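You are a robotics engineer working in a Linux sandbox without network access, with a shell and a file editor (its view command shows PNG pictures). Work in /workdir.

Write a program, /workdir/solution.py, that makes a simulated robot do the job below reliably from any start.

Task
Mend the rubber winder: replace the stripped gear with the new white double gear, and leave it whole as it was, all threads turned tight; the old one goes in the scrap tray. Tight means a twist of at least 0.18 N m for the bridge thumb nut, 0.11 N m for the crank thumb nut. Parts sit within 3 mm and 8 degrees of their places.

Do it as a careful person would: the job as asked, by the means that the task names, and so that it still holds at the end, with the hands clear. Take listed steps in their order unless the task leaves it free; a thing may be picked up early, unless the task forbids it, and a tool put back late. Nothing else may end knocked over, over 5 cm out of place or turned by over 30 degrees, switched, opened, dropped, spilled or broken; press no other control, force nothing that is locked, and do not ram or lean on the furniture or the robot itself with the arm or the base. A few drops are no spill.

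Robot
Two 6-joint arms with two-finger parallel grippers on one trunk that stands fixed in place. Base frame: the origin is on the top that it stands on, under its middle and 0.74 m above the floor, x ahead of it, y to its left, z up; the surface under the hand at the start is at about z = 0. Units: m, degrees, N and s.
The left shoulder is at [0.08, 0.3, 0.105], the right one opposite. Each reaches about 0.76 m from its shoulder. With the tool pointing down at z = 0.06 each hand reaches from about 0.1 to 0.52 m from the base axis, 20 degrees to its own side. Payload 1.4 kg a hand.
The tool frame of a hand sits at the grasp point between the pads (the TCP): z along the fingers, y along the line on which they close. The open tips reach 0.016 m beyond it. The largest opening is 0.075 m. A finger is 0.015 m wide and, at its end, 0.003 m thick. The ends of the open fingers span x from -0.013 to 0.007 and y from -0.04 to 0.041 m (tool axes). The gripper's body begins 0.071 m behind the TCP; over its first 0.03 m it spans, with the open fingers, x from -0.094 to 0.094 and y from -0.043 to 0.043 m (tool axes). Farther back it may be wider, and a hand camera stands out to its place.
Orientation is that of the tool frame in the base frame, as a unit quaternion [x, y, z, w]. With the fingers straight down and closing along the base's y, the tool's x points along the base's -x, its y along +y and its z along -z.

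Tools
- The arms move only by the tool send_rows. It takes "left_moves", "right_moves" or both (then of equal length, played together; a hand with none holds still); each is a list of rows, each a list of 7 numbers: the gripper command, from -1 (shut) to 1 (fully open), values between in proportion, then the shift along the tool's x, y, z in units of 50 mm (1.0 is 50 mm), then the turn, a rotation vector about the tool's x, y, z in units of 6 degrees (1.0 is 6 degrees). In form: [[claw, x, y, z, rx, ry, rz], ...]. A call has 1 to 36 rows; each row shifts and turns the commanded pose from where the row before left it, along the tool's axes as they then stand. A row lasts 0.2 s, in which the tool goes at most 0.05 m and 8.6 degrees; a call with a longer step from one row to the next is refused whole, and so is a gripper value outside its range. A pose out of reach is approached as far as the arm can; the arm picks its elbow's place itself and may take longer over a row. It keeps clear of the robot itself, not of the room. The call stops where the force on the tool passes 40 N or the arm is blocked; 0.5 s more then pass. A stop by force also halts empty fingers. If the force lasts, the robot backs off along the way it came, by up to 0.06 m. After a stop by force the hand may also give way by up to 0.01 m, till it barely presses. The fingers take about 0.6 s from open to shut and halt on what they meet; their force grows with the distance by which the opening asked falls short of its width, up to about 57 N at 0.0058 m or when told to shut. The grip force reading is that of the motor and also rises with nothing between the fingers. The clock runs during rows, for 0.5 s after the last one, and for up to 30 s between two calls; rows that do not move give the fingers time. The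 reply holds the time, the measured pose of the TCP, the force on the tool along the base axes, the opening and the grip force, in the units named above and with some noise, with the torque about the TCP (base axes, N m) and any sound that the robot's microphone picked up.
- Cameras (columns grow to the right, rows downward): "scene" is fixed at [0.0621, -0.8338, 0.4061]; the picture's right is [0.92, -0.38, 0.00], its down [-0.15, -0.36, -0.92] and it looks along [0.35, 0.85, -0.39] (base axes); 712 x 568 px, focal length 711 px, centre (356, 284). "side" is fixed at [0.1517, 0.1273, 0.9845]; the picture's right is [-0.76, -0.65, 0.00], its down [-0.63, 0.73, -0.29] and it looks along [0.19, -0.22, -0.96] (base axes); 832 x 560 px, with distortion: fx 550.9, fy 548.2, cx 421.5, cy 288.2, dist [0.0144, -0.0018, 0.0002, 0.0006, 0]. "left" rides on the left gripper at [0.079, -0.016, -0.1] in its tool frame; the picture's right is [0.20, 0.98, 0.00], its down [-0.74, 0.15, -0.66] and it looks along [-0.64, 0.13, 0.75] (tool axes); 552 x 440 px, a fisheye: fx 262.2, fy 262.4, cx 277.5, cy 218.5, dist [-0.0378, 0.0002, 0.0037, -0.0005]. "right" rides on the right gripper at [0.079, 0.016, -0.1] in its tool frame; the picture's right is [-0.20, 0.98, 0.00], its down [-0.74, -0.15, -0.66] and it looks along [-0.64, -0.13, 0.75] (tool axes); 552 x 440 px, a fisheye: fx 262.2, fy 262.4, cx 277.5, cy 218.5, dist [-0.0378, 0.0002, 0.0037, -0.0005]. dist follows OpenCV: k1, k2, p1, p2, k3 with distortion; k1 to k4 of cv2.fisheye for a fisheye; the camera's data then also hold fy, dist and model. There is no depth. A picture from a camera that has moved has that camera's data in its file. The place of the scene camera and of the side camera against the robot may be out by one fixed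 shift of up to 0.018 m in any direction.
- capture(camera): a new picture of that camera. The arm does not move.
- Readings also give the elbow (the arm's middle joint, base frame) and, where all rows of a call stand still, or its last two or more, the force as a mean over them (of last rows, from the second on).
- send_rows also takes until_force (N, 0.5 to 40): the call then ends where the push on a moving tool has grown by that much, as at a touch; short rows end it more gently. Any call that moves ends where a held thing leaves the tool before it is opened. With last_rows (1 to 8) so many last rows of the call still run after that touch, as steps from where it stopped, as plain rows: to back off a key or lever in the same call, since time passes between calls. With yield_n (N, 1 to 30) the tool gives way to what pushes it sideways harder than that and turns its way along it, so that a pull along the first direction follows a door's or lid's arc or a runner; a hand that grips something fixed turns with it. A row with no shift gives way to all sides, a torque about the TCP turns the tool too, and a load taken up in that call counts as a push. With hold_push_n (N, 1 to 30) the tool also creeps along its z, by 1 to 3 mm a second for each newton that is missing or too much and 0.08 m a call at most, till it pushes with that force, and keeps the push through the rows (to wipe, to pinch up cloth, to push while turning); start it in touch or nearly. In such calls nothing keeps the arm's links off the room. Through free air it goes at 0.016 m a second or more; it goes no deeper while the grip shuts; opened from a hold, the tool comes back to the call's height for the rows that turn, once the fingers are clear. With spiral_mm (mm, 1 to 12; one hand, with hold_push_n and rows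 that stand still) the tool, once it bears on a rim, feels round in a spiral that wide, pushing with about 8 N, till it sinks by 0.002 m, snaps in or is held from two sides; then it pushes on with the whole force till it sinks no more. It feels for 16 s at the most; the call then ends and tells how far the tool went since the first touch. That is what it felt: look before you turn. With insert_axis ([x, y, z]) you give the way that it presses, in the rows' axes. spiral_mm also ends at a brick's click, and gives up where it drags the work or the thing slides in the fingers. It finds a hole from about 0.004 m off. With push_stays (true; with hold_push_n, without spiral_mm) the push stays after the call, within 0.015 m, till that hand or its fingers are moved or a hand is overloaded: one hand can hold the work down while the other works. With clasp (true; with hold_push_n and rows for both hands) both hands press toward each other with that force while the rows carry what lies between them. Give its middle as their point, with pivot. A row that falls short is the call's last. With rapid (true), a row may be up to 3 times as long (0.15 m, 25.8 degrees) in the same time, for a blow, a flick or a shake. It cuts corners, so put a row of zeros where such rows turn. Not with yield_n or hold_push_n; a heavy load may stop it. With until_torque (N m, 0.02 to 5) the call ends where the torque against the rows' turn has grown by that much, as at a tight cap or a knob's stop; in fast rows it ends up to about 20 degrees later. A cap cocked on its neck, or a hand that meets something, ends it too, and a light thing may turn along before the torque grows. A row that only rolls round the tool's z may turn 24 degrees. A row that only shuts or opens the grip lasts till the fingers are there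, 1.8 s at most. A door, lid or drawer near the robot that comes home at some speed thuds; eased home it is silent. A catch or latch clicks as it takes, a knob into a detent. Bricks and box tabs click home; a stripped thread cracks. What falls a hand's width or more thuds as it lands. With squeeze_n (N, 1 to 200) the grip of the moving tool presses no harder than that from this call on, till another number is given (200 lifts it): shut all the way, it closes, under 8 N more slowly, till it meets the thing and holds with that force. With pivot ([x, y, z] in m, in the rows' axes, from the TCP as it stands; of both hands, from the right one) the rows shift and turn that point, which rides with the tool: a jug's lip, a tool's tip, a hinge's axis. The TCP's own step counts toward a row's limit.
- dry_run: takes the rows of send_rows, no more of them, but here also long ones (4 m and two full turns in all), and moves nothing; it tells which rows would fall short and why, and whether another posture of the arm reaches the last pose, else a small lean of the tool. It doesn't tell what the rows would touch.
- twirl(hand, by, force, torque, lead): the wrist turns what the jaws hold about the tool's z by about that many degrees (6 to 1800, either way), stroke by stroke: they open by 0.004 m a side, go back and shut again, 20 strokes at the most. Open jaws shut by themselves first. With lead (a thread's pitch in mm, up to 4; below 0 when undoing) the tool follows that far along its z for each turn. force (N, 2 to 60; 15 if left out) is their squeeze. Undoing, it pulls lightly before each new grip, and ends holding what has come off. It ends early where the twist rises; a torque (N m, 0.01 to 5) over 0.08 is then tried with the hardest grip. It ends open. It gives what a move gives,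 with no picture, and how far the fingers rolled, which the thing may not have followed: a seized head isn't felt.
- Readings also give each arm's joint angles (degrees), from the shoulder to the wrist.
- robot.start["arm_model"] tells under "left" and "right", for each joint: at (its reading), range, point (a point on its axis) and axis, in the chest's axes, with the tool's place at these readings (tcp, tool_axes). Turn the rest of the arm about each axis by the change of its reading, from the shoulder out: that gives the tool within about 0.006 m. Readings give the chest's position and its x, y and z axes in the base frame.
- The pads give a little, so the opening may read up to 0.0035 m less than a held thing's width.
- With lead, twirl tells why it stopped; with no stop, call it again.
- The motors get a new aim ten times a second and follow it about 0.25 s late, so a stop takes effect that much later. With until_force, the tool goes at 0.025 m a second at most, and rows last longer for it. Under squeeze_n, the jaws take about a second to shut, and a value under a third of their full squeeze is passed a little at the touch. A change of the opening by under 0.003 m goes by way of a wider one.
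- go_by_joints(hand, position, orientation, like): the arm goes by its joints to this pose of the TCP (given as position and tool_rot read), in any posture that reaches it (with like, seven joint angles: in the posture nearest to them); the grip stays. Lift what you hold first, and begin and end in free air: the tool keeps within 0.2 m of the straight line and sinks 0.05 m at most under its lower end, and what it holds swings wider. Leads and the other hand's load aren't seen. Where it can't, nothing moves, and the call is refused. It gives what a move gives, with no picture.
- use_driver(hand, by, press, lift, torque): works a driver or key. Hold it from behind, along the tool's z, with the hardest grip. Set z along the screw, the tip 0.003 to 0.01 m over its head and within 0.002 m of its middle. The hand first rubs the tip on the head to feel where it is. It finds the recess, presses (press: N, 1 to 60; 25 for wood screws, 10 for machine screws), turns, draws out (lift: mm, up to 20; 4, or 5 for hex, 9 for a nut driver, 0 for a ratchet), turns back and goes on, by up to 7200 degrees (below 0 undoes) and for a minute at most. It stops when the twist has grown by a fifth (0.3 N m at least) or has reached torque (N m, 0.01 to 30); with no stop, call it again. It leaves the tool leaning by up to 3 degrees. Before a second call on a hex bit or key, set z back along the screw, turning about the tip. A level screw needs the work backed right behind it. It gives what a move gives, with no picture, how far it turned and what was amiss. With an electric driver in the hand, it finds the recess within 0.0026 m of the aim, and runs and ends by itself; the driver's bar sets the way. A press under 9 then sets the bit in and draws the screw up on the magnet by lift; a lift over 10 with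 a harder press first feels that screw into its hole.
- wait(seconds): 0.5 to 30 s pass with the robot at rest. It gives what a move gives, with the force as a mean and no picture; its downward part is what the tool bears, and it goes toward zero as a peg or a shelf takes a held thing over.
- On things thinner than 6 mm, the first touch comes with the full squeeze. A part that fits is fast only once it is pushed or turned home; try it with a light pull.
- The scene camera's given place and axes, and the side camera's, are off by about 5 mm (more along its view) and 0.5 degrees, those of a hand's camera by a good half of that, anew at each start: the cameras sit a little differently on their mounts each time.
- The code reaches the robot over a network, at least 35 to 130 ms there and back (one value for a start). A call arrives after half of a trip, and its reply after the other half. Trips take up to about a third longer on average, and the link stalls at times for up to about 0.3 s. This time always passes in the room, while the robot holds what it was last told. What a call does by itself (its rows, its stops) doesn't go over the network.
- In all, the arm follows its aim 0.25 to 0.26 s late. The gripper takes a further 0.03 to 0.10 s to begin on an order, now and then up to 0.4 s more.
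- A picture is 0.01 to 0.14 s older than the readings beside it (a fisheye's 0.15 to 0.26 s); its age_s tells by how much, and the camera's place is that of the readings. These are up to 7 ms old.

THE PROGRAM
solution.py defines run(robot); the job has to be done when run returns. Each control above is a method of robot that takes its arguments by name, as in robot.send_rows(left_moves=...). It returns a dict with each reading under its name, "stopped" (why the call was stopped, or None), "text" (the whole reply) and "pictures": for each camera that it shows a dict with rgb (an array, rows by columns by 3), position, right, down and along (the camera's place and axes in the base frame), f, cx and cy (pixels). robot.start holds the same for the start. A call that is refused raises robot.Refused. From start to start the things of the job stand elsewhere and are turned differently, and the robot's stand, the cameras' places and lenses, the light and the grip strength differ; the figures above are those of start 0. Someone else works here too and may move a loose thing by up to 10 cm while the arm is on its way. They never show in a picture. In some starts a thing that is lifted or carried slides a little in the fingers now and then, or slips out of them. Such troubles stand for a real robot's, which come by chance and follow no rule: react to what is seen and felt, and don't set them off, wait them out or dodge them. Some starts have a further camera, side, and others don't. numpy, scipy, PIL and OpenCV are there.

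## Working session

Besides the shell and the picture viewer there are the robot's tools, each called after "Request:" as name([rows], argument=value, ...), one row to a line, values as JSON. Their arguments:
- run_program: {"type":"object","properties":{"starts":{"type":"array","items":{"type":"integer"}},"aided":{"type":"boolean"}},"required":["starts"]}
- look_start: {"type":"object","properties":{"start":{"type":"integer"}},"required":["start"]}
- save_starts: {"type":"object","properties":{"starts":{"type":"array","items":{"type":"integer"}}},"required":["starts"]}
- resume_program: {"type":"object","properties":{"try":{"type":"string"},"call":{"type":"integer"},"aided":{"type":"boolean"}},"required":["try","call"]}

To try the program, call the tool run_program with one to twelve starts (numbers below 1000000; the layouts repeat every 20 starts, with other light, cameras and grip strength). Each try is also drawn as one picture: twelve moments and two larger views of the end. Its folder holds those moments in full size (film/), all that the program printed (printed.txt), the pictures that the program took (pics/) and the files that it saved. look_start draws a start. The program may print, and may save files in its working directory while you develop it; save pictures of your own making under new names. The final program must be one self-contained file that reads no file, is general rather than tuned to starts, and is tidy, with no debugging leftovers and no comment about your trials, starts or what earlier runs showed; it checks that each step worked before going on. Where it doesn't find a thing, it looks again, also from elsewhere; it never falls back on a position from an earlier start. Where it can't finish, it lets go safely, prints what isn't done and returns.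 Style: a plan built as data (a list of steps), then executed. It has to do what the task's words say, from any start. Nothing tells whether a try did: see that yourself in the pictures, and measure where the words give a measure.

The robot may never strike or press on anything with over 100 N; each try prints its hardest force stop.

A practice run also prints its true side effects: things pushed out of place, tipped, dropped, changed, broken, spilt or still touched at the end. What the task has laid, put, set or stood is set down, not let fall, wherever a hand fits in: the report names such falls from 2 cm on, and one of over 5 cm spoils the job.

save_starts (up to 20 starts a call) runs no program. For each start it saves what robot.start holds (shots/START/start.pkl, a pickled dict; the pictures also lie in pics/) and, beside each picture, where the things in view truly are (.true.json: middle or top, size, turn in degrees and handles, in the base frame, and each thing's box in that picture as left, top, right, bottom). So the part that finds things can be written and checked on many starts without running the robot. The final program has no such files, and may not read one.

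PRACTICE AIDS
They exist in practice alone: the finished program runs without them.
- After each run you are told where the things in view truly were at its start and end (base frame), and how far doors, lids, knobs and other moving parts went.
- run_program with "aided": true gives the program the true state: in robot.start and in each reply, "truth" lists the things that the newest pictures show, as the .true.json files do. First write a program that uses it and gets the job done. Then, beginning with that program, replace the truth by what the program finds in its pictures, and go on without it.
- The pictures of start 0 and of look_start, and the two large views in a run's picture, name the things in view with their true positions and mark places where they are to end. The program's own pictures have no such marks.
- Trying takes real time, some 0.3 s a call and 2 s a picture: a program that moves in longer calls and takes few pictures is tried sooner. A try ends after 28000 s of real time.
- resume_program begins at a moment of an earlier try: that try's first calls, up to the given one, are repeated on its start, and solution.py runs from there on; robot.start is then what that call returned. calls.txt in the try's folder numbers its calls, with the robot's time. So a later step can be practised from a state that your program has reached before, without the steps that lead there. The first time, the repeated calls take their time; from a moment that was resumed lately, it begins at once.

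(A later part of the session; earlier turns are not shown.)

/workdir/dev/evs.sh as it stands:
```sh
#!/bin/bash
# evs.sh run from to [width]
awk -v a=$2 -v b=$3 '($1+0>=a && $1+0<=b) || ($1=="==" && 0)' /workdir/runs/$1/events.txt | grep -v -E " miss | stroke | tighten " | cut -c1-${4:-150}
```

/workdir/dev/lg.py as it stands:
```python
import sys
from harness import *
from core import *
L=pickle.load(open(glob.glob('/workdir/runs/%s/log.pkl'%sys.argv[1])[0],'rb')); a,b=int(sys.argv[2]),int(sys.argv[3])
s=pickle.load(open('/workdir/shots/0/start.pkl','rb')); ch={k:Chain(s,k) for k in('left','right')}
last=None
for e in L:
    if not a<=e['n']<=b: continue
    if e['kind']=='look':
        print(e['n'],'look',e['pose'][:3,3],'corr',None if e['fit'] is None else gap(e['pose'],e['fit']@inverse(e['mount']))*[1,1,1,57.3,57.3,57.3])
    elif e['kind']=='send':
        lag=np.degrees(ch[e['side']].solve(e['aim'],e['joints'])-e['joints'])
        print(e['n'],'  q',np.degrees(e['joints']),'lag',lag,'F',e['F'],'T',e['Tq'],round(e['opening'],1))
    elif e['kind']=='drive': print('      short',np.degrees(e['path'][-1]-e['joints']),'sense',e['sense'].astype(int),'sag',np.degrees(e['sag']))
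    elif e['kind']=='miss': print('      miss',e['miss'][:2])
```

Request:
run_program(starts=[0,1,2,3,5,9,10,11,14,15], aided=true)

```text
start 0: the program crashed; ended at 373 s after 144 calls; force stops 0; side effects: winder crank is still touched; picture: runs/021_start0/film.png
truly, at the start (base frame, m): pinion middle [0.355, -0.12, 0.068], turned -90.0 degrees; white double gear middle [0.273, -0.405, 0.019], turned 171.0 degrees; drive gear middle [0.355, -0.2, 0.082], turned -90.0 degrees; gear bridge middle [0.355, -0.171, 0.086], turned -90.0 degrees; crank middle [0.355, -0.174, 0.115], turned -90.0 degrees; bridge thumb nut middle [0.355, -0.094, 0.096], turned -90.0 degrees; bridge thumb nut middle [0.355, -0.248, 0.096], turned -90.0 degrees; crank thumb nut middle [0.355, -0.2, 0.123], turned -90.0 degrees; stripped gear middle [0.355, -0.16, 0.063], turned -90.0 degrees; scrap tray top [0.325, 0.16, 0.013], turned -90.0 degrees; winder frame middle [0.355, -0.17, 0.071], turned -90.0 degrees; winder board middle [0.395, -0.17, 0.014], turned -90.0 degrees; scrap tray middle [0.325, 0.16, 0.022], turned -90.0 degrees; winder leaflet middle [0.685, -0.17, 0.133], turned -90.0 degrees; ring weight middle [0.335, -0.71, 0.01], turned -90.0 degrees; ring weight middle [0.27, -0.71, 0.01], turned -90.0 degrees
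truly, at the end (base frame, m): pinion middle [0.355, -0.12, 0.068], turned -90.0 degrees; white double gear middle [0.273, -0.405, 0.019], turned 171.0 degrees; drive gear middle [0.355, -0.2, 0.082], turned -92.0 degrees; gear bridge middle [0.355, -0.172, 0.086], turned -90.0 degrees; crank middle [0.358, -0.174, 0.124], turned -92.0 degrees; bridge thumb nut middle [0.355, -0.094, 0.096], turned -90.0 degrees; bridge thumb nut middle [0.355, -0.248, 0.096], turned -90.0 degrees; crank thumb nut middle [0.355, -0.351, 0.016], turned 20.0 degrees; stripped gear middle [0.355, -0.16, 0.063], turned -90.0 degrees; scrap tray top [0.325, 0.16, 0.013], turned -90.0 degrees; winder frame middle [0.355, -0.17, 0.071], turned -90.0 degrees; winder board middle [0.395, -0.17, 0.014], turned -90.0 degrees; scrap tray middle [0.325, 0.16, 0.022], turned -90.0 degrees; winder leaflet middle [0.685, -0.17, 0.133], turned -90.0 degrees
done 199.5 cpu 39
Traceback (most recent call last):
  File "solution.py", line 40, in run
    entry=approach(job,h,part,[0.8,-0.8,0]); z0=h.held[2,3]; t=h.robot.t
  File "solution.py", line 7, in approach
    job.fetch(h,part)
    ~~~~~~~~~^^^^^^^^
  File "core_used.py", line 1273, in fetch
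    self.lift(hand)
    ~~~~~~~~~^^^^^^
  File "core_used.py", line 1262, in lift
    raise Trouble(f"the {part.name} does not come free")
core.Trouble: the crank does not come free

start 1: the program ran to its end; ended at 485 s after 185 calls; force stops 0; side effects: winder crank is still touched; picture: runs/021_start1/film.png
truly, at the start (base frame, m): pinion middle [0.355, -0.02, 0.068], turned -90.0 degrees; white double gear middle [0.328, -0.324, 0.019], turned -54.0 degrees; drive gear middle [0.355, -0.1, 0.082], turned -90.0 degrees; gear bridge middle [0.355, -0.071, 0.086], turned -90.0 degrees; crank middle [0.355, -0.074, 0.115], turned -90.0 degrees; bridge thumb nut middle [0.355, 0.006, 0.096], turned -90.0 degrees; bridge thumb nut middle [0.355, -0.148, 0.096], turned -90.0 degrees; crank thumb nut middle [0.355, -0.1, 0.123], turned -90.0 degrees; stripped gear middle [0.355, -0.06, 0.063], turned -90.0 degrees; scrap tray top [0.325, 0.26, 0.013], turned -90.0 degrees; scrap tray middle [0.325, 0.26, 0.022], turned -90.0 degrees; winder frame middle [0.355, -0.07, 0.071], turned -90.0 degrees; winder board middle [0.395, -0.07, 0.014], turned -90.0 degrees; ring weight middle [0.335, -0.61, 0.01], turned -90.0 degrees; ring weight middle [0.27, -0.61, 0.01], turned -90.0 degrees; winder leaflet middle [0.685, -0.07, 0.133], turned -90.0 degrees
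truly, at the end (base frame, m): pinion middle [0.355, -0.02, 0.068], turned -90.0 degrees; white double gear middle [0.328, -0.324, 0.019], turned -54.0 degrees; drive gear middle [0.355, -0.1, 0.082], turned -90.0 degrees; gear bridge middle [0.355, -0.071, 0.086], turned -90.0 degrees; crank middle [0.345, -0.087, 0.212], turned -92.0 degrees; bridge thumb nut middle [0.355, 0.006, 0.096], turned -90.0 degrees; bridge thumb nut middle [0.355, -0.148, 0.096], turned -90.0 degrees; crank thumb nut middle [0.393, -0.239, 0.016], turned 37.0 degrees; stripped gear middle [0.355, -0.06, 0.063], turned -90.0 degrees; scrap tray top [0.325, 0.26, 0.013], turned -90.0 degrees; scrap tray middle [0.325, 0.26, 0.022], turned -90.0 degrees; winder frame middle [0.355, -0.07, 0.071], turned -90.0 degrees; winder board middle [0.395, -0.07, 0.014], turned -90.0 degrees; winder leaflet middle [0.685, -0.07, 0.133], turned -90.0 degrees
done 199.7 cpu 39

start 2: the program ran to its end; ended at 476 s after 188 calls; force stops 0; side effects: winder crank is still touched; picture: runs/021_start2/film.png
truly, at the start (base frame, m): pinion middle [0.305, -0.12, 0.068], turned -90.0 degrees; white double gear middle [0.303, -0.381, 0.019], turned -56.0 degrees; drive gear middle [0.305, -0.2, 0.082], turned -90.0 degrees; gear bridge middle [0.305, -0.171, 0.086], turned -90.0 degrees; crank middle [0.305, -0.174, 0.115], turned -90.0 degrees; bridge thumb nut middle [0.305, -0.094, 0.096], turned -90.0 degrees; bridge thumb nut middle [0.305, -0.248, 0.096], turned -90.0 degrees; crank thumb nut middle [0.305, -0.2, 0.123], turned -90.0 degrees; stripped gear middle [0.305, -0.16, 0.063], turned -90.0 degrees; scrap tray top [0.275, 0.16, 0.013], turned -90.0 degrees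; winder board middle [0.345, -0.17, 0.014], turned -90.0 degrees; winder frame middle [0.305, -0.17, 0.071], turned -90.0 degrees; scrap tray middle [0.275, 0.16, 0.022], turned -90.0 degrees; winder leaflet middle [0.635, -0.17, 0.133], turned -90.0 degrees; ring weight middle [0.285, -0.71, 0.01], turned -90.0 degrees
truly, at the end (base frame, m): pinion middle [0.305, -0.12, 0.068], turned -90.0 degrees; white double gear middle [0.303, -0.381, 0.019], turned -56.0 degrees; drive gear middle [0.305, -0.2, 0.082], turned -90.0 degrees; gear bridge middle [0.305, -0.171, 0.086], turned -90.0 degrees; crank middle [0.302, -0.179, 0.195], turned -91.0 degrees; bridge thumb nut middle [0.305, -0.094, 0.096], turned -90.0 degrees; bridge thumb nut middle [0.305, -0.248, 0.096], turned -90.0 degrees; crank thumb nut middle [0.385, -0.3, 0.016], turned 29.0 degrees; stripped gear middle [0.305, -0.16, 0.063], turned -90.0 degrees; scrap tray top [0.275, 0.16, 0.013], turned -90.0 degrees; winder frame middle [0.305, -0.17, 0.071], turned -90.0 degrees; winder board middle [0.345, -0.17, 0.014], turned -90.0 degrees; scrap tray middle [0.275, 0.16, 0.022], turned -90.0 degrees; winder leaflet middle [0.635, -0.17, 0.133], turned -90.0 degrees
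done 201.7 cpu 38

start 3: the program ran to its end; ended at 472 s after 188 calls; force stops 0; side effects: winder crank is still touched; picture: runs/021_start3/film.png
truly, at the start (base frame, m): pinion middle [0.355, -0.12, 0.068], turned -90.0 degrees; white double gear middle [0.228, -0.278, 0.019], turned 159.0 degrees; drive gear middle [0.355, -0.2, 0.082], turned -90.0 degrees; gear bridge middle [0.355, -0.171, 0.086], turned -90.0 degrees; crank middle [0.355, -0.174, 0.115], turned -90.0 degrees; bridge thumb nut middle [0.355, -0.094, 0.096], turned -90.0 degrees; bridge thumb nut middle [0.355, -0.248, 0.096], turned -90.0 degrees; crank thumb nut middle [0.355, -0.2, 0.123], turned -90.0 degrees; stripped gear middle [0.355, -0.16, 0.063], turned -90.0 degrees; scrap tray top [0.325, 0.16, 0.013], turned -90.0 degrees; winder frame middle [0.355, -0.17, 0.071], turned -90.0 degrees; winder board middle [0.395, -0.17, 0.014], turned -90.0 degrees; scrap tray middle [0.325, 0.16, 0.022], turned -90.0 degrees; winder leaflet middle [0.685, -0.17, 0.133], turned -90.0 degrees; ring weight middle [0.335, -0.71, 0.01], turned -90.0 degrees
truly, at the end (base frame, m): pinion middle [0.355, -0.12, 0.068], turned -90.0 degrees; white double gear middle [0.228, -0.278, 0.019], turned 159.0 degrees; drive gear middle [0.355, -0.2, 0.082], turned -91.0 degrees; gear bridge middle [0.355, -0.171, 0.086], turned -90.0 degrees; crank middle [0.344, -0.18, 0.206], turned -91.0 degrees; bridge thumb nut middle [0.355, -0.094, 0.096], turned -90.0 degrees; bridge thumb nut middle [0.355, -0.248, 0.096], turned -90.0 degrees; crank thumb nut middle [0.433, -0.3, 0.016], turned 27.0 degrees; stripped gear middle [0.355, -0.16, 0.063], turned -90.0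 degrees; scrap tray top [0.325, 0.16, 0.013], turned -90.0 degrees; winder frame middle [0.355, -0.17, 0.071], turned -90.0 degrees; scrap tray middle [0.325, 0.16, 0.022], turned -90.0 degrees; winder board middle [0.395, -0.17, 0.014], turned -90.0 degrees; winder leaflet middle [0.685, -0.17, 0.133], turned -90.0 degrees
done 197.6 cpu 37

start 5: the program ran to its end; ended at 435 s after 174 calls; force stops 0; side effects: winder crank is still touched; picture: runs/021_start5/film.png
truly, at the start (base frame, m): pinion middle [0.355, -0.12, 0.068], turned -90.0 degrees; white double gear middle [0.249, -0.399, 0.019], turned -125.0 degrees; drive gear middle [0.355, -0.2, 0.082], turned -90.0 degrees; gear bridge middle [0.355, -0.171, 0.086], turned -90.0 degrees; crank middle [0.355, -0.174, 0.115], turned -90.0 degrees; bridge thumb nut middle [0.355, -0.094, 0.096], turned -90.0 degrees; bridge thumb nut middle [0.355, -0.248, 0.096], turned -90.0 degrees; crank thumb nut middle [0.355, -0.2, 0.123], turned -90.0 degrees; stripped gear middle [0.355, -0.16, 0.063], turned -90.0 degrees; scrap tray top [0.325, 0.16, 0.013], turned -90.0 degrees; winder frame middle [0.355, -0.17, 0.071], turned -90.0 degrees; winder board middle [0.395, -0.17, 0.014], turned -90.0 degrees; scrap tray middle [0.325, 0.16, 0.022], turned -90.0 degrees; winder leaflet middle [0.685, -0.17, 0.133], turned -90.0 degrees; ring weight middle [0.335, -0.71, 0.01], turned -90.0 degrees; ring weight middle [0.27, -0.71, 0.01], turned -90.0 degrees
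truly, at the end (base frame, m): pinion middle [0.355, -0.12, 0.068], turned -90.0 degrees; white double gear middle [0.249, -0.399, 0.019], turned -125.0 degrees; drive gear middle [0.355, -0.2, 0.082], turned -91.0 degrees; gear bridge middle [0.355, -0.171, 0.086], turned -90.0 degrees; crank middle [0.357, -0.18, 0.204], turned -92.0 degrees; bridge thumb nut middle [0.355, -0.094, 0.096], turned -90.0 degrees; bridge thumb nut middle [0.355, -0.248, 0.096], turned -90.0 degrees; crank thumb nut middle [0.433, -0.31, 0.016], turned 25.0 degrees; stripped gear middle [0.355, -0.16, 0.063], turned -89.0 degrees; scrap tray top [0.325, 0.16, 0.013], turned -90.0 degrees; winder frame middle [0.355, -0.17, 0.071], turned -90.0 degrees; scrap tray middle [0.325, 0.16, 0.022], turned -90.0 degrees; winder board middle [0.395, -0.17, 0.014], turned -90.0 degrees; winder leaflet middle [0.685, -0.17, 0.133], turned -90.0 degrees
done 197.6 cpu 38

start 9: the program ran to its end; ended at 461 s after 182 calls; force stops 0; side effects: winder crank is still touched; picture: runs/021_start9/film.png
truly, at the start (base frame, m): pinion middle [0.355, -0.17, 0.068], turned -90.0 degrees; white double gear middle [0.326, -0.377, 0.019], turned 69.0 degrees; drive gear middle [0.355, -0.25, 0.082], turned -90.0 degrees; gear bridge middle [0.355, -0.221, 0.086], turned -90.0 degrees; crank middle [0.355, -0.224, 0.115], turned -90.0 degrees; bridge thumb nut middle [0.355, -0.144, 0.096], turned -90.0 degrees; bridge thumb nut middle [0.355, -0.298, 0.096], turned -90.0 degrees; crank thumb nut middle [0.355, -0.25, 0.123], turned -90.0 degrees; stripped gear middle [0.355, -0.21, 0.063], turned -90.0 degrees; scrap tray top [0.325, 0.11, 0.013], turned -90.0 degrees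; winder frame middle [0.355, -0.22, 0.071], turned -90.0 degrees; winder board middle [0.395, -0.22, 0.014], turned -90.0 degrees; scrap tray middle [0.325, 0.11, 0.022], turned -90.0 degrees; winder leaflet middle [0.685, -0.22, 0.133], turned -90.0 degrees
truly, at the end (base frame, m): pinion middle [0.355, -0.17, 0.068], turned -90.0 degrees; white double gear middle [0.326, -0.377, 0.019], turned 69.0 degrees; drive gear middle [0.355, -0.25, 0.082], turned -91.0 degrees; gear bridge middle [0.355, -0.221, 0.086], turned -90.0 degrees; crank middle [0.344, -0.227, 0.21], turned -93.0 degrees; bridge thumb nut middle [0.355, -0.144, 0.096], turned -90.0 degrees; bridge thumb nut middle [0.355, -0.298, 0.096], turned -90.0 degrees; crank thumb nut middle [0.425, -0.361, 0.016], turned 28.0 degrees; stripped gear middle [0.355, -0.21, 0.063], turned -90.0 degrees; scrap tray top [0.325, 0.11, 0.013], turned -90.0 degrees; winder frame middle [0.355, -0.22, 0.071], turned -90.0 degrees; winder board middle [0.395, -0.22, 0.014], turned -90.0 degrees; scrap tray middle [0.325, 0.11, 0.022], turned -90.0 degrees; winder leaflet middle [0.685, -0.22, 0.133], turned -90.0 degrees
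done 200.2 cpu 39

start 10: the program ran to its end; ended at 421 s after 167 calls; force stops 0; side effects: winder crank is still touched; picture: runs/021_start10/film.png
truly, at the start (base frame, m): pinion middle [0.305, -0.12, 0.068], turned -90.0 degrees; white double gear middle [0.318, -0.362, 0.019], turned 99.0 degrees; drive gear middle [0.305, -0.2, 0.082], turned -90.0 degrees; gear bridge middle [0.305, -0.171, 0.086], turned -90.0 degrees; crank middle [0.305, -0.174, 0.115], turned -90.0 degrees; bridge thumb nut middle [0.305, -0.094, 0.096], turned -90.0 degrees; bridge thumb nut middle [0.305, -0.248, 0.096], turned -90.0 degrees; crank thumb nut middle [0.305, -0.2, 0.123], turned -90.0 degrees; stripped gear middle [0.305, -0.16, 0.063], turned -90.0 degrees; scrap tray top [0.275, 0.16, 0.013], turned -90.0 degrees; winder board middle [0.345, -0.17, 0.014], turned -90.0 degrees; winder frame middle [0.305, -0.17, 0.071], turned -90.0 degrees; scrap tray middle [0.275, 0.16, 0.022], turned -90.0 degrees; winder leaflet middle [0.635, -0.17, 0.133], turned -90.0 degrees; ring weight middle [0.285, -0.71, 0.01], turned -90.0 degrees
truly, at the end (base frame, m): pinion middle [0.305, -0.12, 0.068], turned -90.0 degrees; white double gear middle [0.284, -0.305, 0.019], turned 102.0 degrees; drive gear middle [0.305, -0.2, 0.082], turned -92.0 degrees; gear bridge middle [0.305, -0.171, 0.086], turned -90.0 degrees; crank middle [0.309, -0.173, 0.209], turned -91.0 degrees; bridge thumb nut middle [0.305, -0.094, 0.096], turned -90.0 degrees; bridge thumb nut middle [0.305, -0.248, 0.096], turned -90.0 degrees; crank thumb nut middle [0.382, -0.312, 0.016], turned 24.0 degrees; stripped gear middle [0.305, -0.16, 0.063], turned -89.0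 degrees; scrap tray top [0.275, 0.16, 0.013], turned -90.0 degrees; winder frame middle [0.305, -0.17, 0.071], turned -90.0 degrees; scrap tray middle [0.275, 0.16, 0.022], turned -90.0 degrees; winder board middle [0.345, -0.17, 0.014], turned -90.0 degrees; winder leaflet middle [0.635, -0.17, 0.133], turned -90.0 degrees
done 201.8 cpu 40

start 11: the program ran to its end; ended at 452 s after 185 calls; force stops 0; side effects: winder crank is still touched; picture: runs/021_start11/film.png
truly, at the start (base frame, m): pinion middle [0.355, -0.17, 0.068], turned -90.0 degrees; white double gear middle [0.324, -0.479, 0.019], turned -117.0 degrees; drive gear middle [0.355, -0.25, 0.082], turned -90.0 degrees; gear bridge middle [0.355, -0.221, 0.086], turned -90.0 degrees; crank middle [0.355, -0.224, 0.115], turned -90.0 degrees; bridge thumb nut middle [0.355, -0.144, 0.096], turned -90.0 degrees; bridge thumb nut middle [0.355, -0.298, 0.096], turned -90.0 degrees; crank thumb nut middle [0.355, -0.25, 0.123], turned -90.0 degrees; stripped gear middle [0.355, -0.21, 0.063], turned -90.0 degrees; scrap tray top [0.325, 0.11, 0.013], turned -90.0 degrees; winder frame middle [0.355, -0.22, 0.071], turned -90.0 degrees; winder board middle [0.395, -0.22, 0.014], turned -90.0 degrees; scrap tray middle [0.325, 0.11, 0.022], turned -90.0 degrees; winder leaflet middle [0.685, -0.22, 0.133], turned -90.0 degrees
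truly, at the end (base frame, m): pinion middle [0.355, -0.17, 0.068], turned -90.0 degrees; white double gear middle [0.324, -0.479, 0.019], turned -117.0 degrees; drive gear middle [0.355, -0.25, 0.082], turned -90.0 degrees; gear bridge middle [0.355, -0.221, 0.086], turned -90.0 degrees; crank middle [0.369, -0.222, 0.206], turned -92.0 degrees; bridge thumb nut middle [0.355, -0.144, 0.096], turned -90.0 degrees; bridge thumb nut middle [0.355, -0.298, 0.096], turned -90.0 degrees; crank thumb nut middle [0.285, -0.379, 0.016], turned 9.0 degrees; stripped gear middle [0.355, -0.21, 0.063], turned -90.0 degrees; scrap tray top [0.325, 0.11, 0.013], turned -90.0 degrees; winder frame middle [0.355, -0.22, 0.071], turned -90.0 degrees; winder board middle [0.395, -0.22, 0.014], turned -90.0 degrees; scrap tray middle [0.325, 0.11, 0.022], turned -90.0 degrees; winder leaflet middle [0.685, -0.22, 0.133], turned -90.0 degrees
done 198.8 cpu 38

start 14: the program ran to its end; ended at 453 s after 183 calls; force stops 0; side effects: winder crank is still touched; picture: runs/021_start14/film.png
truly, at the start (base frame, m): pinion middle [0.355, -0.12, 0.068], turned -90.0 degrees; white double gear middle [0.263, -0.35, 0.019], turned 12.0 degrees; drive gear middle [0.355, -0.2, 0.082], turned -90.0 degrees; gear bridge middle [0.355, -0.171, 0.086], turned -90.0 degrees; crank middle [0.355, -0.174, 0.115], turned -90.0 degrees; bridge thumb nut middle [0.355, -0.094, 0.096], turned -90.0 degrees; bridge thumb nut middle [0.355, -0.248, 0.096], turned -90.0 degrees; crank thumb nut middle [0.355, -0.2, 0.123], turned -90.0 degrees; stripped gear middle [0.355, -0.16, 0.063], turned -90.0 degrees; scrap tray top [0.325, 0.16, 0.013], turned -90.0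 degrees; winder frame middle [0.355, -0.17, 0.071], turned -90.0 degrees; winder board middle [0.395, -0.17, 0.014], turned -90.0 degrees; scrap tray middle [0.325, 0.16, 0.022], turned -90.0 degrees; winder leaflet middle [0.685, -0.17, 0.133], turned -90.0 degrees; ring weight middle [0.335, -0.71, 0.01], turned -90.0 degrees; ring weight middle [0.27, -0.71, 0.01], turned -90.0 degrees
truly, at the end (base frame, m): pinion middle [0.355, -0.12, 0.068], turned -90.0 degrees; white double gear middle [0.263, -0.35, 0.019], turned 12.0 degrees; drive gear middle [0.355, -0.2, 0.082], turned -89.0 degrees; gear bridge middle [0.355, -0.171, 0.086], turned -90.0 degrees; crank middle [0.35, -0.177, 0.213], turned -90.0 degrees; bridge thumb nut middle [0.355, -0.094, 0.096], turned -90.0 degrees; bridge thumb nut middle [0.355, -0.248, 0.096], turned -90.0 degrees; crank thumb nut middle [0.434, -0.299, 0.016], turned 31.0 degrees; stripped gear middle [0.355, -0.16, 0.063], turned -90.0 degrees; scrap tray top [0.325, 0.16, 0.013], turned -90.0 degrees; scrap tray middle [0.325, 0.16, 0.022], turned -90.0 degrees; winder frame middle [0.355, -0.17, 0.071], turned -90.0 degrees; winder board middle [0.395, -0.17, 0.014], turned -90.0 degrees; winder leaflet middle [0.685, -0.17, 0.133], turned -90.0 degrees
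done 199.3 cpu 38

start 15: the program ran to its end; ended at 405 s after 170 calls; force stops 0; side effects: winder crank is still touched; picture: runs/021_start15/film.png
truly, at the start (base frame, m): pinion middle [0.305, -0.02, 0.068], turned -90.0 degrees; white double gear middle [0.307, -0.319, 0.019], turned -168.0 degrees; drive gear middle [0.305, -0.1, 0.082], turned -90.0 degrees; gear bridge middle [0.305, -0.071, 0.086], turned -90.0 degrees; crank middle [0.305, -0.074, 0.115], turned -90.0 degrees; bridge thumb nut middle [0.305, 0.006, 0.096], turned -90.0 degrees; bridge thumb nut middle [0.305, -0.148, 0.096], turned -90.0 degrees; crank thumb nut middle [0.305, -0.1, 0.123], turned -90.0 degrees; stripped gear middle [0.305, -0.06, 0.063], turned -90.0 degrees; scrap tray top [0.275, 0.26, 0.013], turned -90.0 degrees; scrap tray middle [0.275, 0.26, 0.022], turned -90.0 degrees; winder board middle [0.345, -0.07, 0.014], turned -90.0 degrees; winder frame middle [0.305, -0.07, 0.071], turned -90.0 degrees; winder leaflet middle [0.635, -0.07, 0.133], turned -90.0 degrees; ring weight middle [0.285, -0.61, 0.01], turned -90.0 degrees; ring weight middle [0.22, -0.61, 0.01], turned -90.0 degrees
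truly, at the end (base frame, m): pinion middle [0.305, -0.02, 0.068], turned -90.0 degrees; white double gear middle [0.307, -0.319, 0.019], turned -168.0 degrees; drive gear middle [0.305, -0.1, 0.082], turned -92.0 degrees; gear bridge middle [0.305, -0.071, 0.086], turned -90.0 degrees; crank middle [0.304, -0.079, 0.199], turned -93.0 degrees; bridge thumb nut middle [0.305, 0.006, 0.096], turned -90.0 degrees; bridge thumb nut middle [0.305, -0.148, 0.096], turned -90.0 degrees; crank thumb nut middle [0.412, -0.15, 0.016], turned 20.0 degrees; stripped gear middle [0.305, -0.06, 0.063], turned -88.0 degrees; scrap tray top [0.275, 0.26, 0.013], turned -90.0 degrees; scrap tray middle [0.275, 0.26, 0.022], turned -90.0 degrees; winder frame middle [0.305, -0.07, 0.071], turned -90.0 degrees; winder board middle [0.345, -0.07, 0.014], turned -90.0 degrees; winder leaflet middle [0.635, -0.07, 0.133], turned -90.0 degrees
done 198.2 cpu 38
```

```bash
cd /workdir/runs; grep -H -E "TRIAL|TROUBLE|WINDER" 021_*/events.txt | sed 's/021_start//; s/.events.txt//' | cut -c1-190; grep -h -E "SPIRAL" 021_*/events.txt | cut -c1-330;  grep -h -E "GBJ|SHORT|UF" 021_start{1,2,9}/events.txt | cut -c1-200
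```

```text
0:88 TRIAL A FAIL 4 0:[-0.6 1.0 -0.7 -0.1 0.4 0.3] 1:[0.1 1.2 -0.6 0.4 0.2 -0.0] 2:[0.2 1.2 -0.6 -0.1 0.3 -0.0] 3:[0.4 0.7 -0.7 -0.3 -0.5 0.3]
0:102 TRIAL B ok 4 1:[0.2 0.8 -0.6 0.4 0.2 -0.0] 2:[-0.5 0.8 -0.8 -0.1 0.8 -0.2] 3:[0.4 0.7 -0.7 -0.2 -0.4 0.5] 0:[-0.7 0.3 -5.5 -0.5 0.8 0.3]
0:110 TRIAL C ok 1 2:[-0.5 0.1 -10.7 -0.8 1.2 0.4]
0:120 TRIAL D ok 2 3:[0.5 0.8 -0.7 -0.6 -0.1 0.3] 0:[-0.5 0.1 -7.8 -4.7 5.9 -0.4]
0:126 TROUBLE the crank does not come free
0:132 TROUBLE the crank does not come free
0:138 TROUBLE the crank does not come free
1:83 TRIAL B ok 0 
1:102 TRIAL C FAIL 4 1:[1.4 2.8 -0.5 -0.1 -0.2 0.3] 2:[1.6 2.8 -0.5 -0.0 -0.1 0.2] 3:[1.8 2.4 -0.5 0.0 -0.0 0.3] 0:[1.7 2.3 -0.6 0.0 0.0 0.1]
1:113 TRIAL D ok 1 2:[-0.7 -0.0 -11.4 -0.5 1.4 0.3]
1:125 TRIAL E ok 2 3:[0.4 0.3 -0.6 -0.5 0.0 0.3] 0:[-0.7 -0.1 -8.1 -0.8 1.0 0.4]
1:136 TRIAL A ok 1 0:[-0.7 0.0 -11.9 -1.3 1.3 0.1]
1:152 TRIAL A ok 4 1:[-0.0 1.0 -0.6 0.3 0.7 -0.3] 2:[-0.6 0.9 -0.6 -0.3 0.4 -0.0] 3:[0.4 0.6 -0.6 -0.9 -0.3 0.2] 0:[-0.8 -0.1 -11.7 -1.4 1.5 0.3]
1:164 TRIAL A ok 1 2:[-1.0 0.2 -10.0 -0.5 1.5 0.1]
10:85 TRIAL D ok 1 0:[-0.9 0.3 -7.6 -1.2 0.9 0.5]
10:95 TRIAL E ok 1 1:[-0.6 -0.2 -5.1 0.1 0.6 -0.0]
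10:103 TRIAL A ok 0 
10:115 TRIAL A ok 2 3:[0.1 0.0 -0.7 -0.6 0.3 0.1] 0:[-0.6 -0.1 -7.7 -0.7 0.8 0.3]
10:125 TRIAL A ok 1 0:[-0.6 -0.2 -7.6 -0.5 1.0 0.3]
10:138 TRIAL B ok 2 1:[0.3 0.5 -0.6 0.6 0.4 0.3] 2:[-0.6 -0.3 -4.1 0.2 0.7 0.5]
10:144 TRIAL C ok 0 
11:85 TRIAL E ok 1 0:[-0.4 0.0 -6.9 -0.4 1.1 0.6]
11:101 TRIAL A ok 3 1:[0.3 1.1 -0.6 0.3 -0.1 -0.0] 2:[-0.4 0.6 -0.6 0.3 0.2 0.1] 3:[-0.5 -0.0 -9.6 -0.8 1.0 0.8]
11:113 TRIAL A ok 0 
11:128 TRIAL A ok 2 3:[0.7 0.5 -0.6 -0.8 -0.0 0.3] 0:[-0.4 -0.1 -10.9 -0.6 1.4 0.4]
11:138 TRIAL B ok 0 
11:153 TRIAL C ok 3 1:[2.3 2.7 -0.6 0.2 0.1 0.2] 2:[-2.2 2.2 -0.5 0.3 0.4 0.1] 3:[-0.5 -0.2 -8.6 -0.6 1.1 0.4]
11:161 TRIAL D ok 1 2:[-0.7 -0.1 -10.7 -0.3 1.4 0.4]
14:92 TRIAL A FAIL 4 0:[-0.3 0.7 -0.7 -0.4 0.0 0.6] 1:[0.3 0.6 -0.6 0.9 0.3 -0.1] 2:[-0.4 0.5 -0.7 -0.1 0.5 0.0] 3:[0.6 0.4 -0.6 -0.3 -0.0 0.5]
14:103 TRIAL B ok 1 1:[-0.4 -0.2 -8.0 0.1 0.8 -0.0]
14:115 TRIAL C ok 1 2:[-0.4 -0.1 -10.2 -0.3 1.3 0.4]
14:128 TRIAL D ok 2 3:[0.6 0.5 -0.7 0.0 -0.3 0.5] 0:[-0.5 -0.2 -9.7 -0.6 1.3 0.8]
14:139 TRIAL E ok 1 0:[-0.8 0.0 -6.1 -0.4 0.5 0.8]
14:149 TRIAL A ok 1 1:[-0.8 0.1 -10.3 -0.4 0.9 0.3]
14:159 TRIAL A ok 1 2:[-0.8 0.1 -10.2 -0.2 1.3 0.1]
15:82 TRIAL B ok 1 0:[-0.5 -0.0 -8.5 -1.1 0.4 0.6]
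15:92 TRIAL C ok 1 1:[-0.6 -0.0 -9.2 -0.7 1.0 0.0]
15:103 TRIAL D ok 1 2:[-0.8 0.0 -9.2 -0.5 1.4 0.1]
15:114 TRIAL E ok 1 3:[-0.8 0.1 -6.0 -0.9 0.4 0.6]
15:125 TRIAL A ok 1 0:[-0.7 0.0 -9.1 -0.9 1.0 0.5]
15:137 TRIAL A ok 0 
15:146 TRIAL A ok 0 
2:90 TRIAL C FAIL 4 0:[1.6 1.6 -0.6 0.2 0.1 0.2] 1:[1.8 2.0 -0.6 0.2 0.0 0.4] 2:[-0.5 1.5 -0.6 0.5 0.3 0.1] 3:[1.8 -1.1 -0.5 -0.3 -0.2 -0.3]
2:104 TRIAL D ok 2 1:[1.9 2.8 -0.5 0.6 -0.4 0.2] 2:[-0.7 -0.2 -7.7 -0.0 1.2 0.2]
2:115 TRIAL E ok 1 2:[-0.7 -0.2 -5.3 -0.2 1.1 0.0]
2:131 TRIAL A ok 4 3:[0.4 0.2 -0.6 -0.1 -0.0 0.4] 0:[0.4 0.2 -0.6 0.0 0.2 0.4] 1:[-0.1 1.0 -0.7 0.7 0.1 0.1] 2:[-0.7 -0.2 -7.0 -0.2 1.4 0.3]
2:141 TRIAL A ok 1 0:[-0.9 0.1 -7.6 -1.0 0.7 0.5]
2:153 TRIAL A ok 2 1:[-0.0 1.1 -0.6 0.2 0.1 -0.0] 2:[-0.8 0.0 -7.9 -0.6 1.0 0.0]
2:165 TRIAL B ok 3 2:[-0.4 0.3 -0.6 0.0 0.4 0.1] 3:[0.2 0.3 -0.6 -0.4 -0.3 0.4] 0:[-0.7 -0.2 -4.5 -0.6 0.8 0.3]
3:89 TRIAL D ok 1 0:[-0.6 0.2 -9.4 -1.0 1.3 0.5]
3:104 TRIAL E ok 3 1:[0.3 0.9 -0.6 0.6 0.5 -0.1] 2:[-0.6 0.7 -0.7 -0.1 0.8 0.2] 3:[-0.6 -0.1 -7.7 -0.9 1.0 0.5]
3:116 TRIAL A ok 2 2:[0.1 1.0 -0.6 0.6 0.4 0.1] 3:[-0.8 0.2 -10.4 -1.3 1.4 0.4]
3:126 TRIAL A ok 1 3:[-0.7 0.1 -11.3 -1.0 1.4 0.4]
3:140 TRIAL A ok 2 0:[-0.6 0.5 -0.7 -0.7 0.2 0.5] 1:[-0.6 -0.1 -9.6 0.0 1.5 0.0]
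3:152 TRIAL B ok 2 1:[0.4 0.7 -0.6 0.5 0.2 -0.1] 2:[-0.6 -0.1 -5.3 0.1 1.1 0.1]
3:165 TRIAL C ok 0 
5:79 TRIAL A ok 1 0:[-0.7 -0.1 -10.4 -0.8 1.1 0.4]
5:85 TRIAL A ok 0 
5:97 TRIAL A ok 1 2:[-0.7 -0.2 -9.0 -0.2 1.7 -0.0]
5:110 TRIAL B ok 2 3:[0.5 0.4 -0.6 -0.1 -0.1 0.1] 0:[-0.6 -0.3 -6.7 -0.3 1.2 0.3]
5:124 TRIAL C ok 2 0:[0.5 1.0 -0.6 0.4 -0.2 0.1] 1:[-0.7 -0.2 -8.5 -0.2 1.1 0.3]
5:137 TRIAL D ok 2 1:[0.0 0.6 -0.6 0.9 0.2 -0.3] 2:[-0.9 -0.1 -8.3 -0.4 0.9 0.4]
5:148 TRIAL E ok 1 2:[-0.7 -0.3 -6.8 0.1 1.0 -0.0]
9:91 TRIAL C FAIL 4 0:[2.2 2.4 -0.5 0.1 -0.2 0.3] 1:[2.1 2.3 -0.5 0.0 -0.1 0.4] 2:[2.2 2.1 -0.5 0.0 -0.1 0.1] 3:[2.1 1.9 -0.5 -0.0 -0.0 0.1]
9:103 TRIAL D ok 1 1:[-0.6 -0.0 -9.9 0.1 1.3 -0.3]
9:111 TRIAL E ok 0 
9:121 TRIAL A ok 1 3:[-0.5 0.0 -9.5 -0.6 0.9 0.7]
9:132 TRIAL A ok 1 0:[-0.5 -0.1 -9.3 -0.9 1.2 0.6]
9:145 TRIAL A ok 2 1:[0.3 0.9 -0.5 0.3 -0.2 -0.3] 2:[-0.6 0.0 -8.6 -0.1 1.2 0.4]
9:157 TRIAL B ok 2 2:[-0.4 0.6 -0.6 0.2 0.3 -0.1] 3:[-0.7 1.0 -5.4 -0.9 0.8 0.7]
171 SPIRAL z0 110.5 dt 19 [2.3 -2.0 -0.5 2.2 0.1 0.5] None t: 459.2 | left_position: [0.3975, 0.2947, 0.1143] | left_tool_rot: [-0.003, 1.0, -0.005, -0.006] | left_wrist_force: [0.6, 0.4, 0.1] | left_mean force: [0.05, -0.06, 0.0] | left_wrist_torque: [-0.02, -0.03, -0.03] | left_opening: 0.0749 | left_grip_force: 0.1 | left_joi
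153 SPIRAL z0 110.5 dt 18 [1.1 0.2 -0.5 1.5 -0.8 0.1] None t: 398.9 | left_position: [0.3972, 0.2947, 0.1144] | left_tool_rot: [-0.002, 1.0, -0.005, -0.006] | left_wrist_force: [-0.1, -0.1, -0.3] | left_mean force: [0.01, -0.01, 0.02] | left_wrist_torque: [0.05, 0.0, -0.01] | left_opening: 0.0751 | left_grip_force: 0.0 | left_jo
171 SPIRAL z0 110.4 dt 11 [0.3 -0.4 -17.4 -1.1 2.5 -0.3] stopped in row 2 (right hand): it sank and bears again, or is held from two sides; the commanded pose is now the measured one t: 430.3 | left_position: [0.3972, 0.2943, 0.1095] | left_tool_rot: [-0.003, 1.0, -0.006, -0.005] | left_wrist_force: [-0.1, -0.3, -0.9] | left_mea
169 SPIRAL z0 110.5 dt 18 [0.6 -1.5 -0.5 1.0 -0.3 0.3] None t: 431.1 | left_position: [0.3978, 0.2947, 0.1146] | left_tool_rot: [-0.003, 1.0, -0.005, -0.006] | left_wrist_force: [0.0, 0.0, 0.1] | left_mean force: [0.03, 0.05, -0.02] | left_wrist_torque: [-0.01, 0.01, 0.01] | left_opening: 0.0749 | left_grip_force: 0.0 | left_joi
156 SPIRAL z0 110.5 dt 18 [0.2 0.9 0.1 1.7 -1.1 -0.3] None t: 383.2 | left_position: [0.3976, 0.2946, 0.1143] | left_tool_rot: [-0.003, 1.0, -0.005, -0.006] | left_wrist_force: [0.0, 0.1, 0.9] | left_mean force: [0.05, 0.01, -0.03] | left_wrist_torque: [0.01, -0.01, 0.03] | left_opening: 0.0752 | left_grip_force: 0.1 | left_join
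174 SPIRAL z0 110.4 dt 19 [1.9 -2.3 -0.7 1.7 0.1 0.2] None t: 453.6 | left_position: [0.3973, 0.294, 0.1142] | left_tool_rot: [-0.003, 1.0, -0.006, -0.007] | left_wrist_force: [0.3, -0.4, -0.6] | left_mean force: [0.0, 0.03, 0.04] | left_wrist_torque: [0.03, 0.01, 0.01] | left_opening: 0.0749 | left_grip_force: 0.0 | left_joint 
174 SPIRAL z0 110.4 dt 19 [0.8 0.1 -0.6 0.7 0.4 0.1] None t: 449.3 | left_position: [0.3972, 0.2942, 0.1142] | left_tool_rot: [-0.001, 1.0, -0.006, -0.007] | left_wrist_force: [0.5, -0.3, 0.5] | left_mean force: [0.0, 0.01, 0.02] | left_wrist_torque: [0.03, 0.01, 0.03] | left_opening: 0.0747 | left_grip_force: 0.0 | left_joint a
160 SPIRAL z0 110.5 dt 18 [0.2 0.3 -18.5 1.8 1.2 -0.2] stopped in row 2 (right hand): it sank and bears again, or is held from two sides; the commanded pose is now the measured one t: 411.9 | left_position: [0.3959, 0.2949, 0.1185] | left_tool_rot: [-0.003, 1.0, -0.004, -0.009] | left_wrist_force: [-0.3, 0.6, -0.5] | left_mean f
168 SPIRAL z0 110.5 dt 12 [0.0 0.6 -18.0 -1.3 0.5 -0.9] stopped in row 2 (right hand): it sank and bears again, or is held from two sides; the commanded pose is now the measured one t: 436.9 | left_position: [0.3978, 0.2943, 0.1169] | left_tool_rot: [-0.002, 1.0, -0.006, -0.005] | left_wrist_force: [0.2, 0.1, 0.8] | left_mean fo
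173 GBJ dt 2.9 [-0.7 1.0 -2.3 0.3 0.1 0.1] t: 462.1 | left_position: [0.3975, 0.2947, 0.1143] | left_tool_rot: [-0.003, 1.0, -0.005, -0.006] | left_wrist_force: [0.0, -0.1, 0.0] | left_wrist_torque: [
178 SHORT after spiral [1.3 1.9 -1.1 -5.8 -0.2 -0.1]
179 GBJ dt 0.8 [-1.1 -1.0 -3.3 -0.3 0.4 -0.0] t: 474.3 | left_position: [0.3975, 0.2947, 0.1143] | left_tool_rot: [-0.003, 1.0, -0.005, -0.006] | left_wrist_force: [0.4, -0.1, -0.5] | left_wrist_torqu
181 SHORT after perturb [0.1 -1.2 -0.1 -3.6 -0.7 -0.9]
182 UF stopped in row 1 (right hand): the force on the tool changed by as much as was asked; the commanded pose now lies on the row's line, as far along as the tool got
183 GBJ dt 0.8 [-1.0 -0.8 -3.1 -0.2 0.2 -0.0] t: 480.6 | left_position: [0.3975, 0.2947, 0.1143] | left_tool_rot: [-0.003, 1.0, -0.005, -0.006] | left_wrist_force: [-0.4, 0.2, -0.2] | left_wrist_torqu
185 SHORT after stop [-1.1 4.0 -2.4 1.7 -2.1 -1.2]
176 GBJ dt 2.2 [-0.3 0.8 -2.7 0.2 -0.0 0.1] t: 455.8 | left_position: [0.3973, 0.294, 0.1142] | left_tool_rot: [-0.003, 1.0, -0.006, -0.007] | left_wrist_force: [-0.3, 0.4, 0.1] | left_wrist_torque: [
181 SHORT after spiral [-1.2 0.9 -2.4 4.3 0.6 -4.1]
182 GBJ dt 0.8 [-0.5 -0.5 -2.9 0.0 0.3 -0.0] t: 465.3 | left_position: [0.3973, 0.294, 0.1142] | left_tool_rot: [-0.003, 1.0, -0.006, -0.007] | left_wrist_force: [-0.8, -1.1, 0.4] | left_wrist_torque:
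184 SHORT after perturb [1.6 -6.6 4.9 -1.8 1.1 1.2]
185 UF stopped in row 2 (right hand): the force on the tool changed by as much as was asked; the commanded pose now lies on the row's line, as far along as the tool got
186 GBJ dt 0.7 [-0.9 -0.8 -3.0 -0.2 0.2 0.0] t: 471.5 | left_position: [0.3973, 0.294, 0.1142] | left_tool_rot: [-0.003, 1.0, -0.006, -0.007] | left_wrist_force: [-0.4, 1.3, -0.9] | left_wrist_torque:
188 SHORT after stop [-2.0 -0.5 -6.6 1.0 -1.2 0.2]
170 GBJ dt 2.8 [-0.4 -0.5 -2.9 0.0 0.2 0.0] t: 439.7 | left_position: [0.3978, 0.2943, 0.1169] | left_tool_rot: [-0.002, 1.0, -0.006, -0.005] | left_wrist_force: [-0.5, -0.3, 0.2] | left_wrist_torque:
175 SHORT after spiral [2.0 4.8 -1.7 -1.0 0.1 1.7]
176 GBJ dt 0.9 [-1.0 -0.2 -2.7 0.1 0.2 0.0] t: 450.1 | left_position: [0.3978, 0.2943, 0.1169] | left_tool_rot: [-0.002, 1.0, -0.006, -0.005] | left_wrist_force: [-0.1, 0.0, 0.2] | left_wrist_torque: 
178 SHORT after perturb [-2.1 2.8 -3.8 1.0 -0.0 -3.7]
179 UF stopped in row 2 (right hand): the force on the tool changed by as much as was asked; the commanded pose now lies on the row's line, as far along as the tool got
180 GBJ dt 0.7 [-0.4 -0.1 -2.9 0.0 0.2 -0.1] t: 456.6 | left_position: [0.3978, 0.2943, 0.1169] | left_tool_rot: [-0.002, 1.0, -0.006, -0.005] | left_wrist_force: [0.2, -0.2, 0.3] | left_wrist_torque:
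182 SHORT after stop [2.3 -0.8 0.4 -1.1 1.0 1.9]
```

```bash
cd /workdir/dev; ./evs.sh 021_start0 112 144 170; python3 lg.py 021_start0 116 128 | grep -v "look" | cut -c1-170
```

```text
112 grasp crank [0.0 -29.9 142.4] y-0.1 t1.2 s0.70/0.70 slid [-0.0 0.0 -0.0 -0.0 0.0 -0.0] op18.7 T[-0 -30 142.5] y-1 t2
114 grasp crank [-2.8 -31.2 140.9] y-0.3 t5.5 s0.70/0.70 slid [0.0 0.0 0.0 0.0 -0.0 -0.0] op18.7 T[-5 -32 141.5] y-1 t6
116 grasp crank [0.2 -29.6 110.4] y-0.4 t0.2 s0.66/0.66 slid [-0.0 -0.0 -0.0 -0.1 0.0 0.0] op18.7 T[1 -30 110.5] y-1 t1
118 grasp crank [0.5 -29.2 110.3] y0.3 t0.6 s0.63/0.63 slid [-0.0 0.0 0.0 0.0 0.0 -0.0] op18.7 T[0 -30 110.5] y0 t1
120 grasp crank [-0.5 -29.9 103.2] y-0.1 t7.6 s0.62/0.62 slid [0.0 0.0 -0.0 0.0 -0.0 -0.1] op18.7 T[2 -28 101.5] y-1 t8
120 TRIAL D ok 2 3:[0.5 0.8 -0.7 -0.6 -0.1 0.3] 0:[-0.5 0.1 -7.8 -4.7 5.9 -0.4]
122 grasp crank [-0.6 -29.9 103.1] y-0.4 t7.5 s0.63/0.63 slid [0.0 0.0 -0.0 0.0 -0.0 -0.1] op18.7 T[2 -28 101.5] y-1 t8
124 grasp crank [-0.3 -29.7 101.3] y-0.5 t7.5 s0.62/0.62 slid [0.0 0.0 -0.0 0.0 -0.0 -0.0] op18.7 T[3 -28 99.5] y-1 t8
126 grasp crank [-0.3 -29.5 101.7] y-0.5 t7.7 s0.58/0.58 slid [0.0 0.0 -0.0 0.0 -0.0 0.0] op18.7 T[3 -28 99.5] y-1 t8
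126 TROUBLE the crank does not come free
128 grasp crank [-0.3 -29.4 100.8] y-0.6 t7.6 s0.63/0.63 slid [0.0 -0.0 -0.0 0.0 -0.0 -0.0] op18.7 T[3 -28 98.5] y-1 t8
130 grasp crank [-0.4 -29.5 100.7] y-0.7 t8.0 s0.60/0.60 slid [0.0 0.0 -0.0 0.0 -0.0 -0.0] op18.7 T[3 -28 98.5] y-1 t8
132 grasp crank [-0.4 -29.5 100.8] y-0.7 t7.9 s0.60/0.60 slid [0.0 0.0 -0.0 0.1 -0.0 -0.0] op18.7 T[3 -28 99.5] y-1 t8
132 TROUBLE the crank does not come free
134 grasp crank [-0.4 -29.5 100.6] y-0.9 t7.8 s0.61/0.61 slid [0.0 0.0 -0.0 0.1 -0.0 0.0] op18.7 T[3 -28 98.5] y-1 t8
136 grasp crank [-0.4 -29.6 100.4] y-0.9 t7.7 s0.62/0.62 slid [0.0 0.0 -0.0 0.0 -0.0 -0.0] op18.7 T[3 -28 98.5] y-1 t8
138 grasp crank [-0.4 -29.6 100.4] y-1.0 t7.9 s0.63/0.63 slid [0.0 0.0 -0.0 0.1 -0.0 -0.0] op18.7 T[3 -28 98.5] y-1 t8
138 TROUBLE the crank does not come free
140 grasp crank [-0.5 -29.7 100.3] y-1.0 t7.8 s0.62/0.62 slid [0.0 0.0 -0.0 0.0 -0.0 0.0] op18.7 T[2 -28 98.5] y-2 t8
142 grasp crank [-0.5 -29.7 100.3] y-1.2 t7.8 s0.64/0.64 slid [0.0 0.0 0.0 0.0 0.0 0.0] op18.7 T[2 -28 98.5] y-2 t8
144 grasp crank [-0.5 -29.8 100.2] y-1.2 t7.8 s0.63/0.63 slid [-0.0 0.0 0.0 0.0 -0.0 -0.0] op18.7 T[2 -29 98.5] y-2 t8
117   q [ 16.53   9.88  90.87  77.74  74.06 -72.94] lag [-0.37  1.72  0.63  0.25 -0.84 -0.57] F [-2.7, -0.5, 3.0] T [-0.01, -0.1, 0.0] 18.7
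      short [-0.11  0.89  1.22  0.28 -0.23  0.15] sense [-1  1 -1  1 -1 -1] sag [ 0.04 -0.22  0.11 -0.58 -0.01 -0.11]
119   q [ 17.81  16.62  84.34  84.36  76.84 -70.93] lag [-2.   -7.03  8.47 -7.34 -3.68 -2.79] F [3.1, 3.6, 4.2] T [0.07, -0.08, -0.01] 18.7
      short [-1.74 -5.77  7.67 -6.21 -3.07 -2.08] sense [-1 -1  1 -1 -1 -1] sag [ 0.04 -0.22  0.11 -0.58 -0.01 -0.11]
121   q [ 17.79  16.63  84.35  84.31  76.84 -70.7 ] lag [ 0.05 -5.88 -3.66  1.87 -0.01 -0.35] F [3.1, 2.5, 2.9] T [0.11, -0.04, 0.0] 18.7
      short [ 0.01 -4.61 -3.06  1.89  0.   -0.24] sense [ 0 -1 -1  1  0  0] sag [ 0.04 -0.22  0.11 -0.58 -0.01 -0.11]
123   q [ 17.78  16.68  84.68  83.95  76.84 -70.8 ] lag [ 0.04 -6.93 -4.36  2.22 -0.03 -0.77] F [3.0, 1.9, 0.2] T [0.15, -0.15, 0.0] 18.7
      short [ 0.   -5.66 -3.77  2.25 -0.01 -0.06] sense [ 0 -1 -1  1  0 -1] sag [ 0.04 -0.22  0.11 -0.58 -0.01 -0.11]
125   q [ 17.93  16.9   84.28  84.3   76.67 -70.68] lag [-0.14 -8.31 -4.38  1.87  0.12 -1.11] F [3.7, 2.3, -2.2] T [0.12, -0.14, -0.01] 18.7
      short [-0.18 -7.04 -3.78  1.9   0.13 -0.39] sense [ 0 -1 -1  1  0 -1] sag [ 0.04 -0.22  0.11 -0.58 -0.01 -0.11]
127   q [ 17.89  17.02  84.34  84.21  76.72 -70.56] lag [ 0.08 -6.2  -3.81  1.96 -0.06 -0.22] F [1.0, 1.8, 2.6] T [0.19, -0.18, 0.0] 18.7
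      short [ 0.04 -4.92 -3.21  1.99 -0.05 -0.11] sense [ 0 -1 -1  1  0  0] sag [ 0.04 -0.22  0.11 -0.58 -0.01 -0.11]
```

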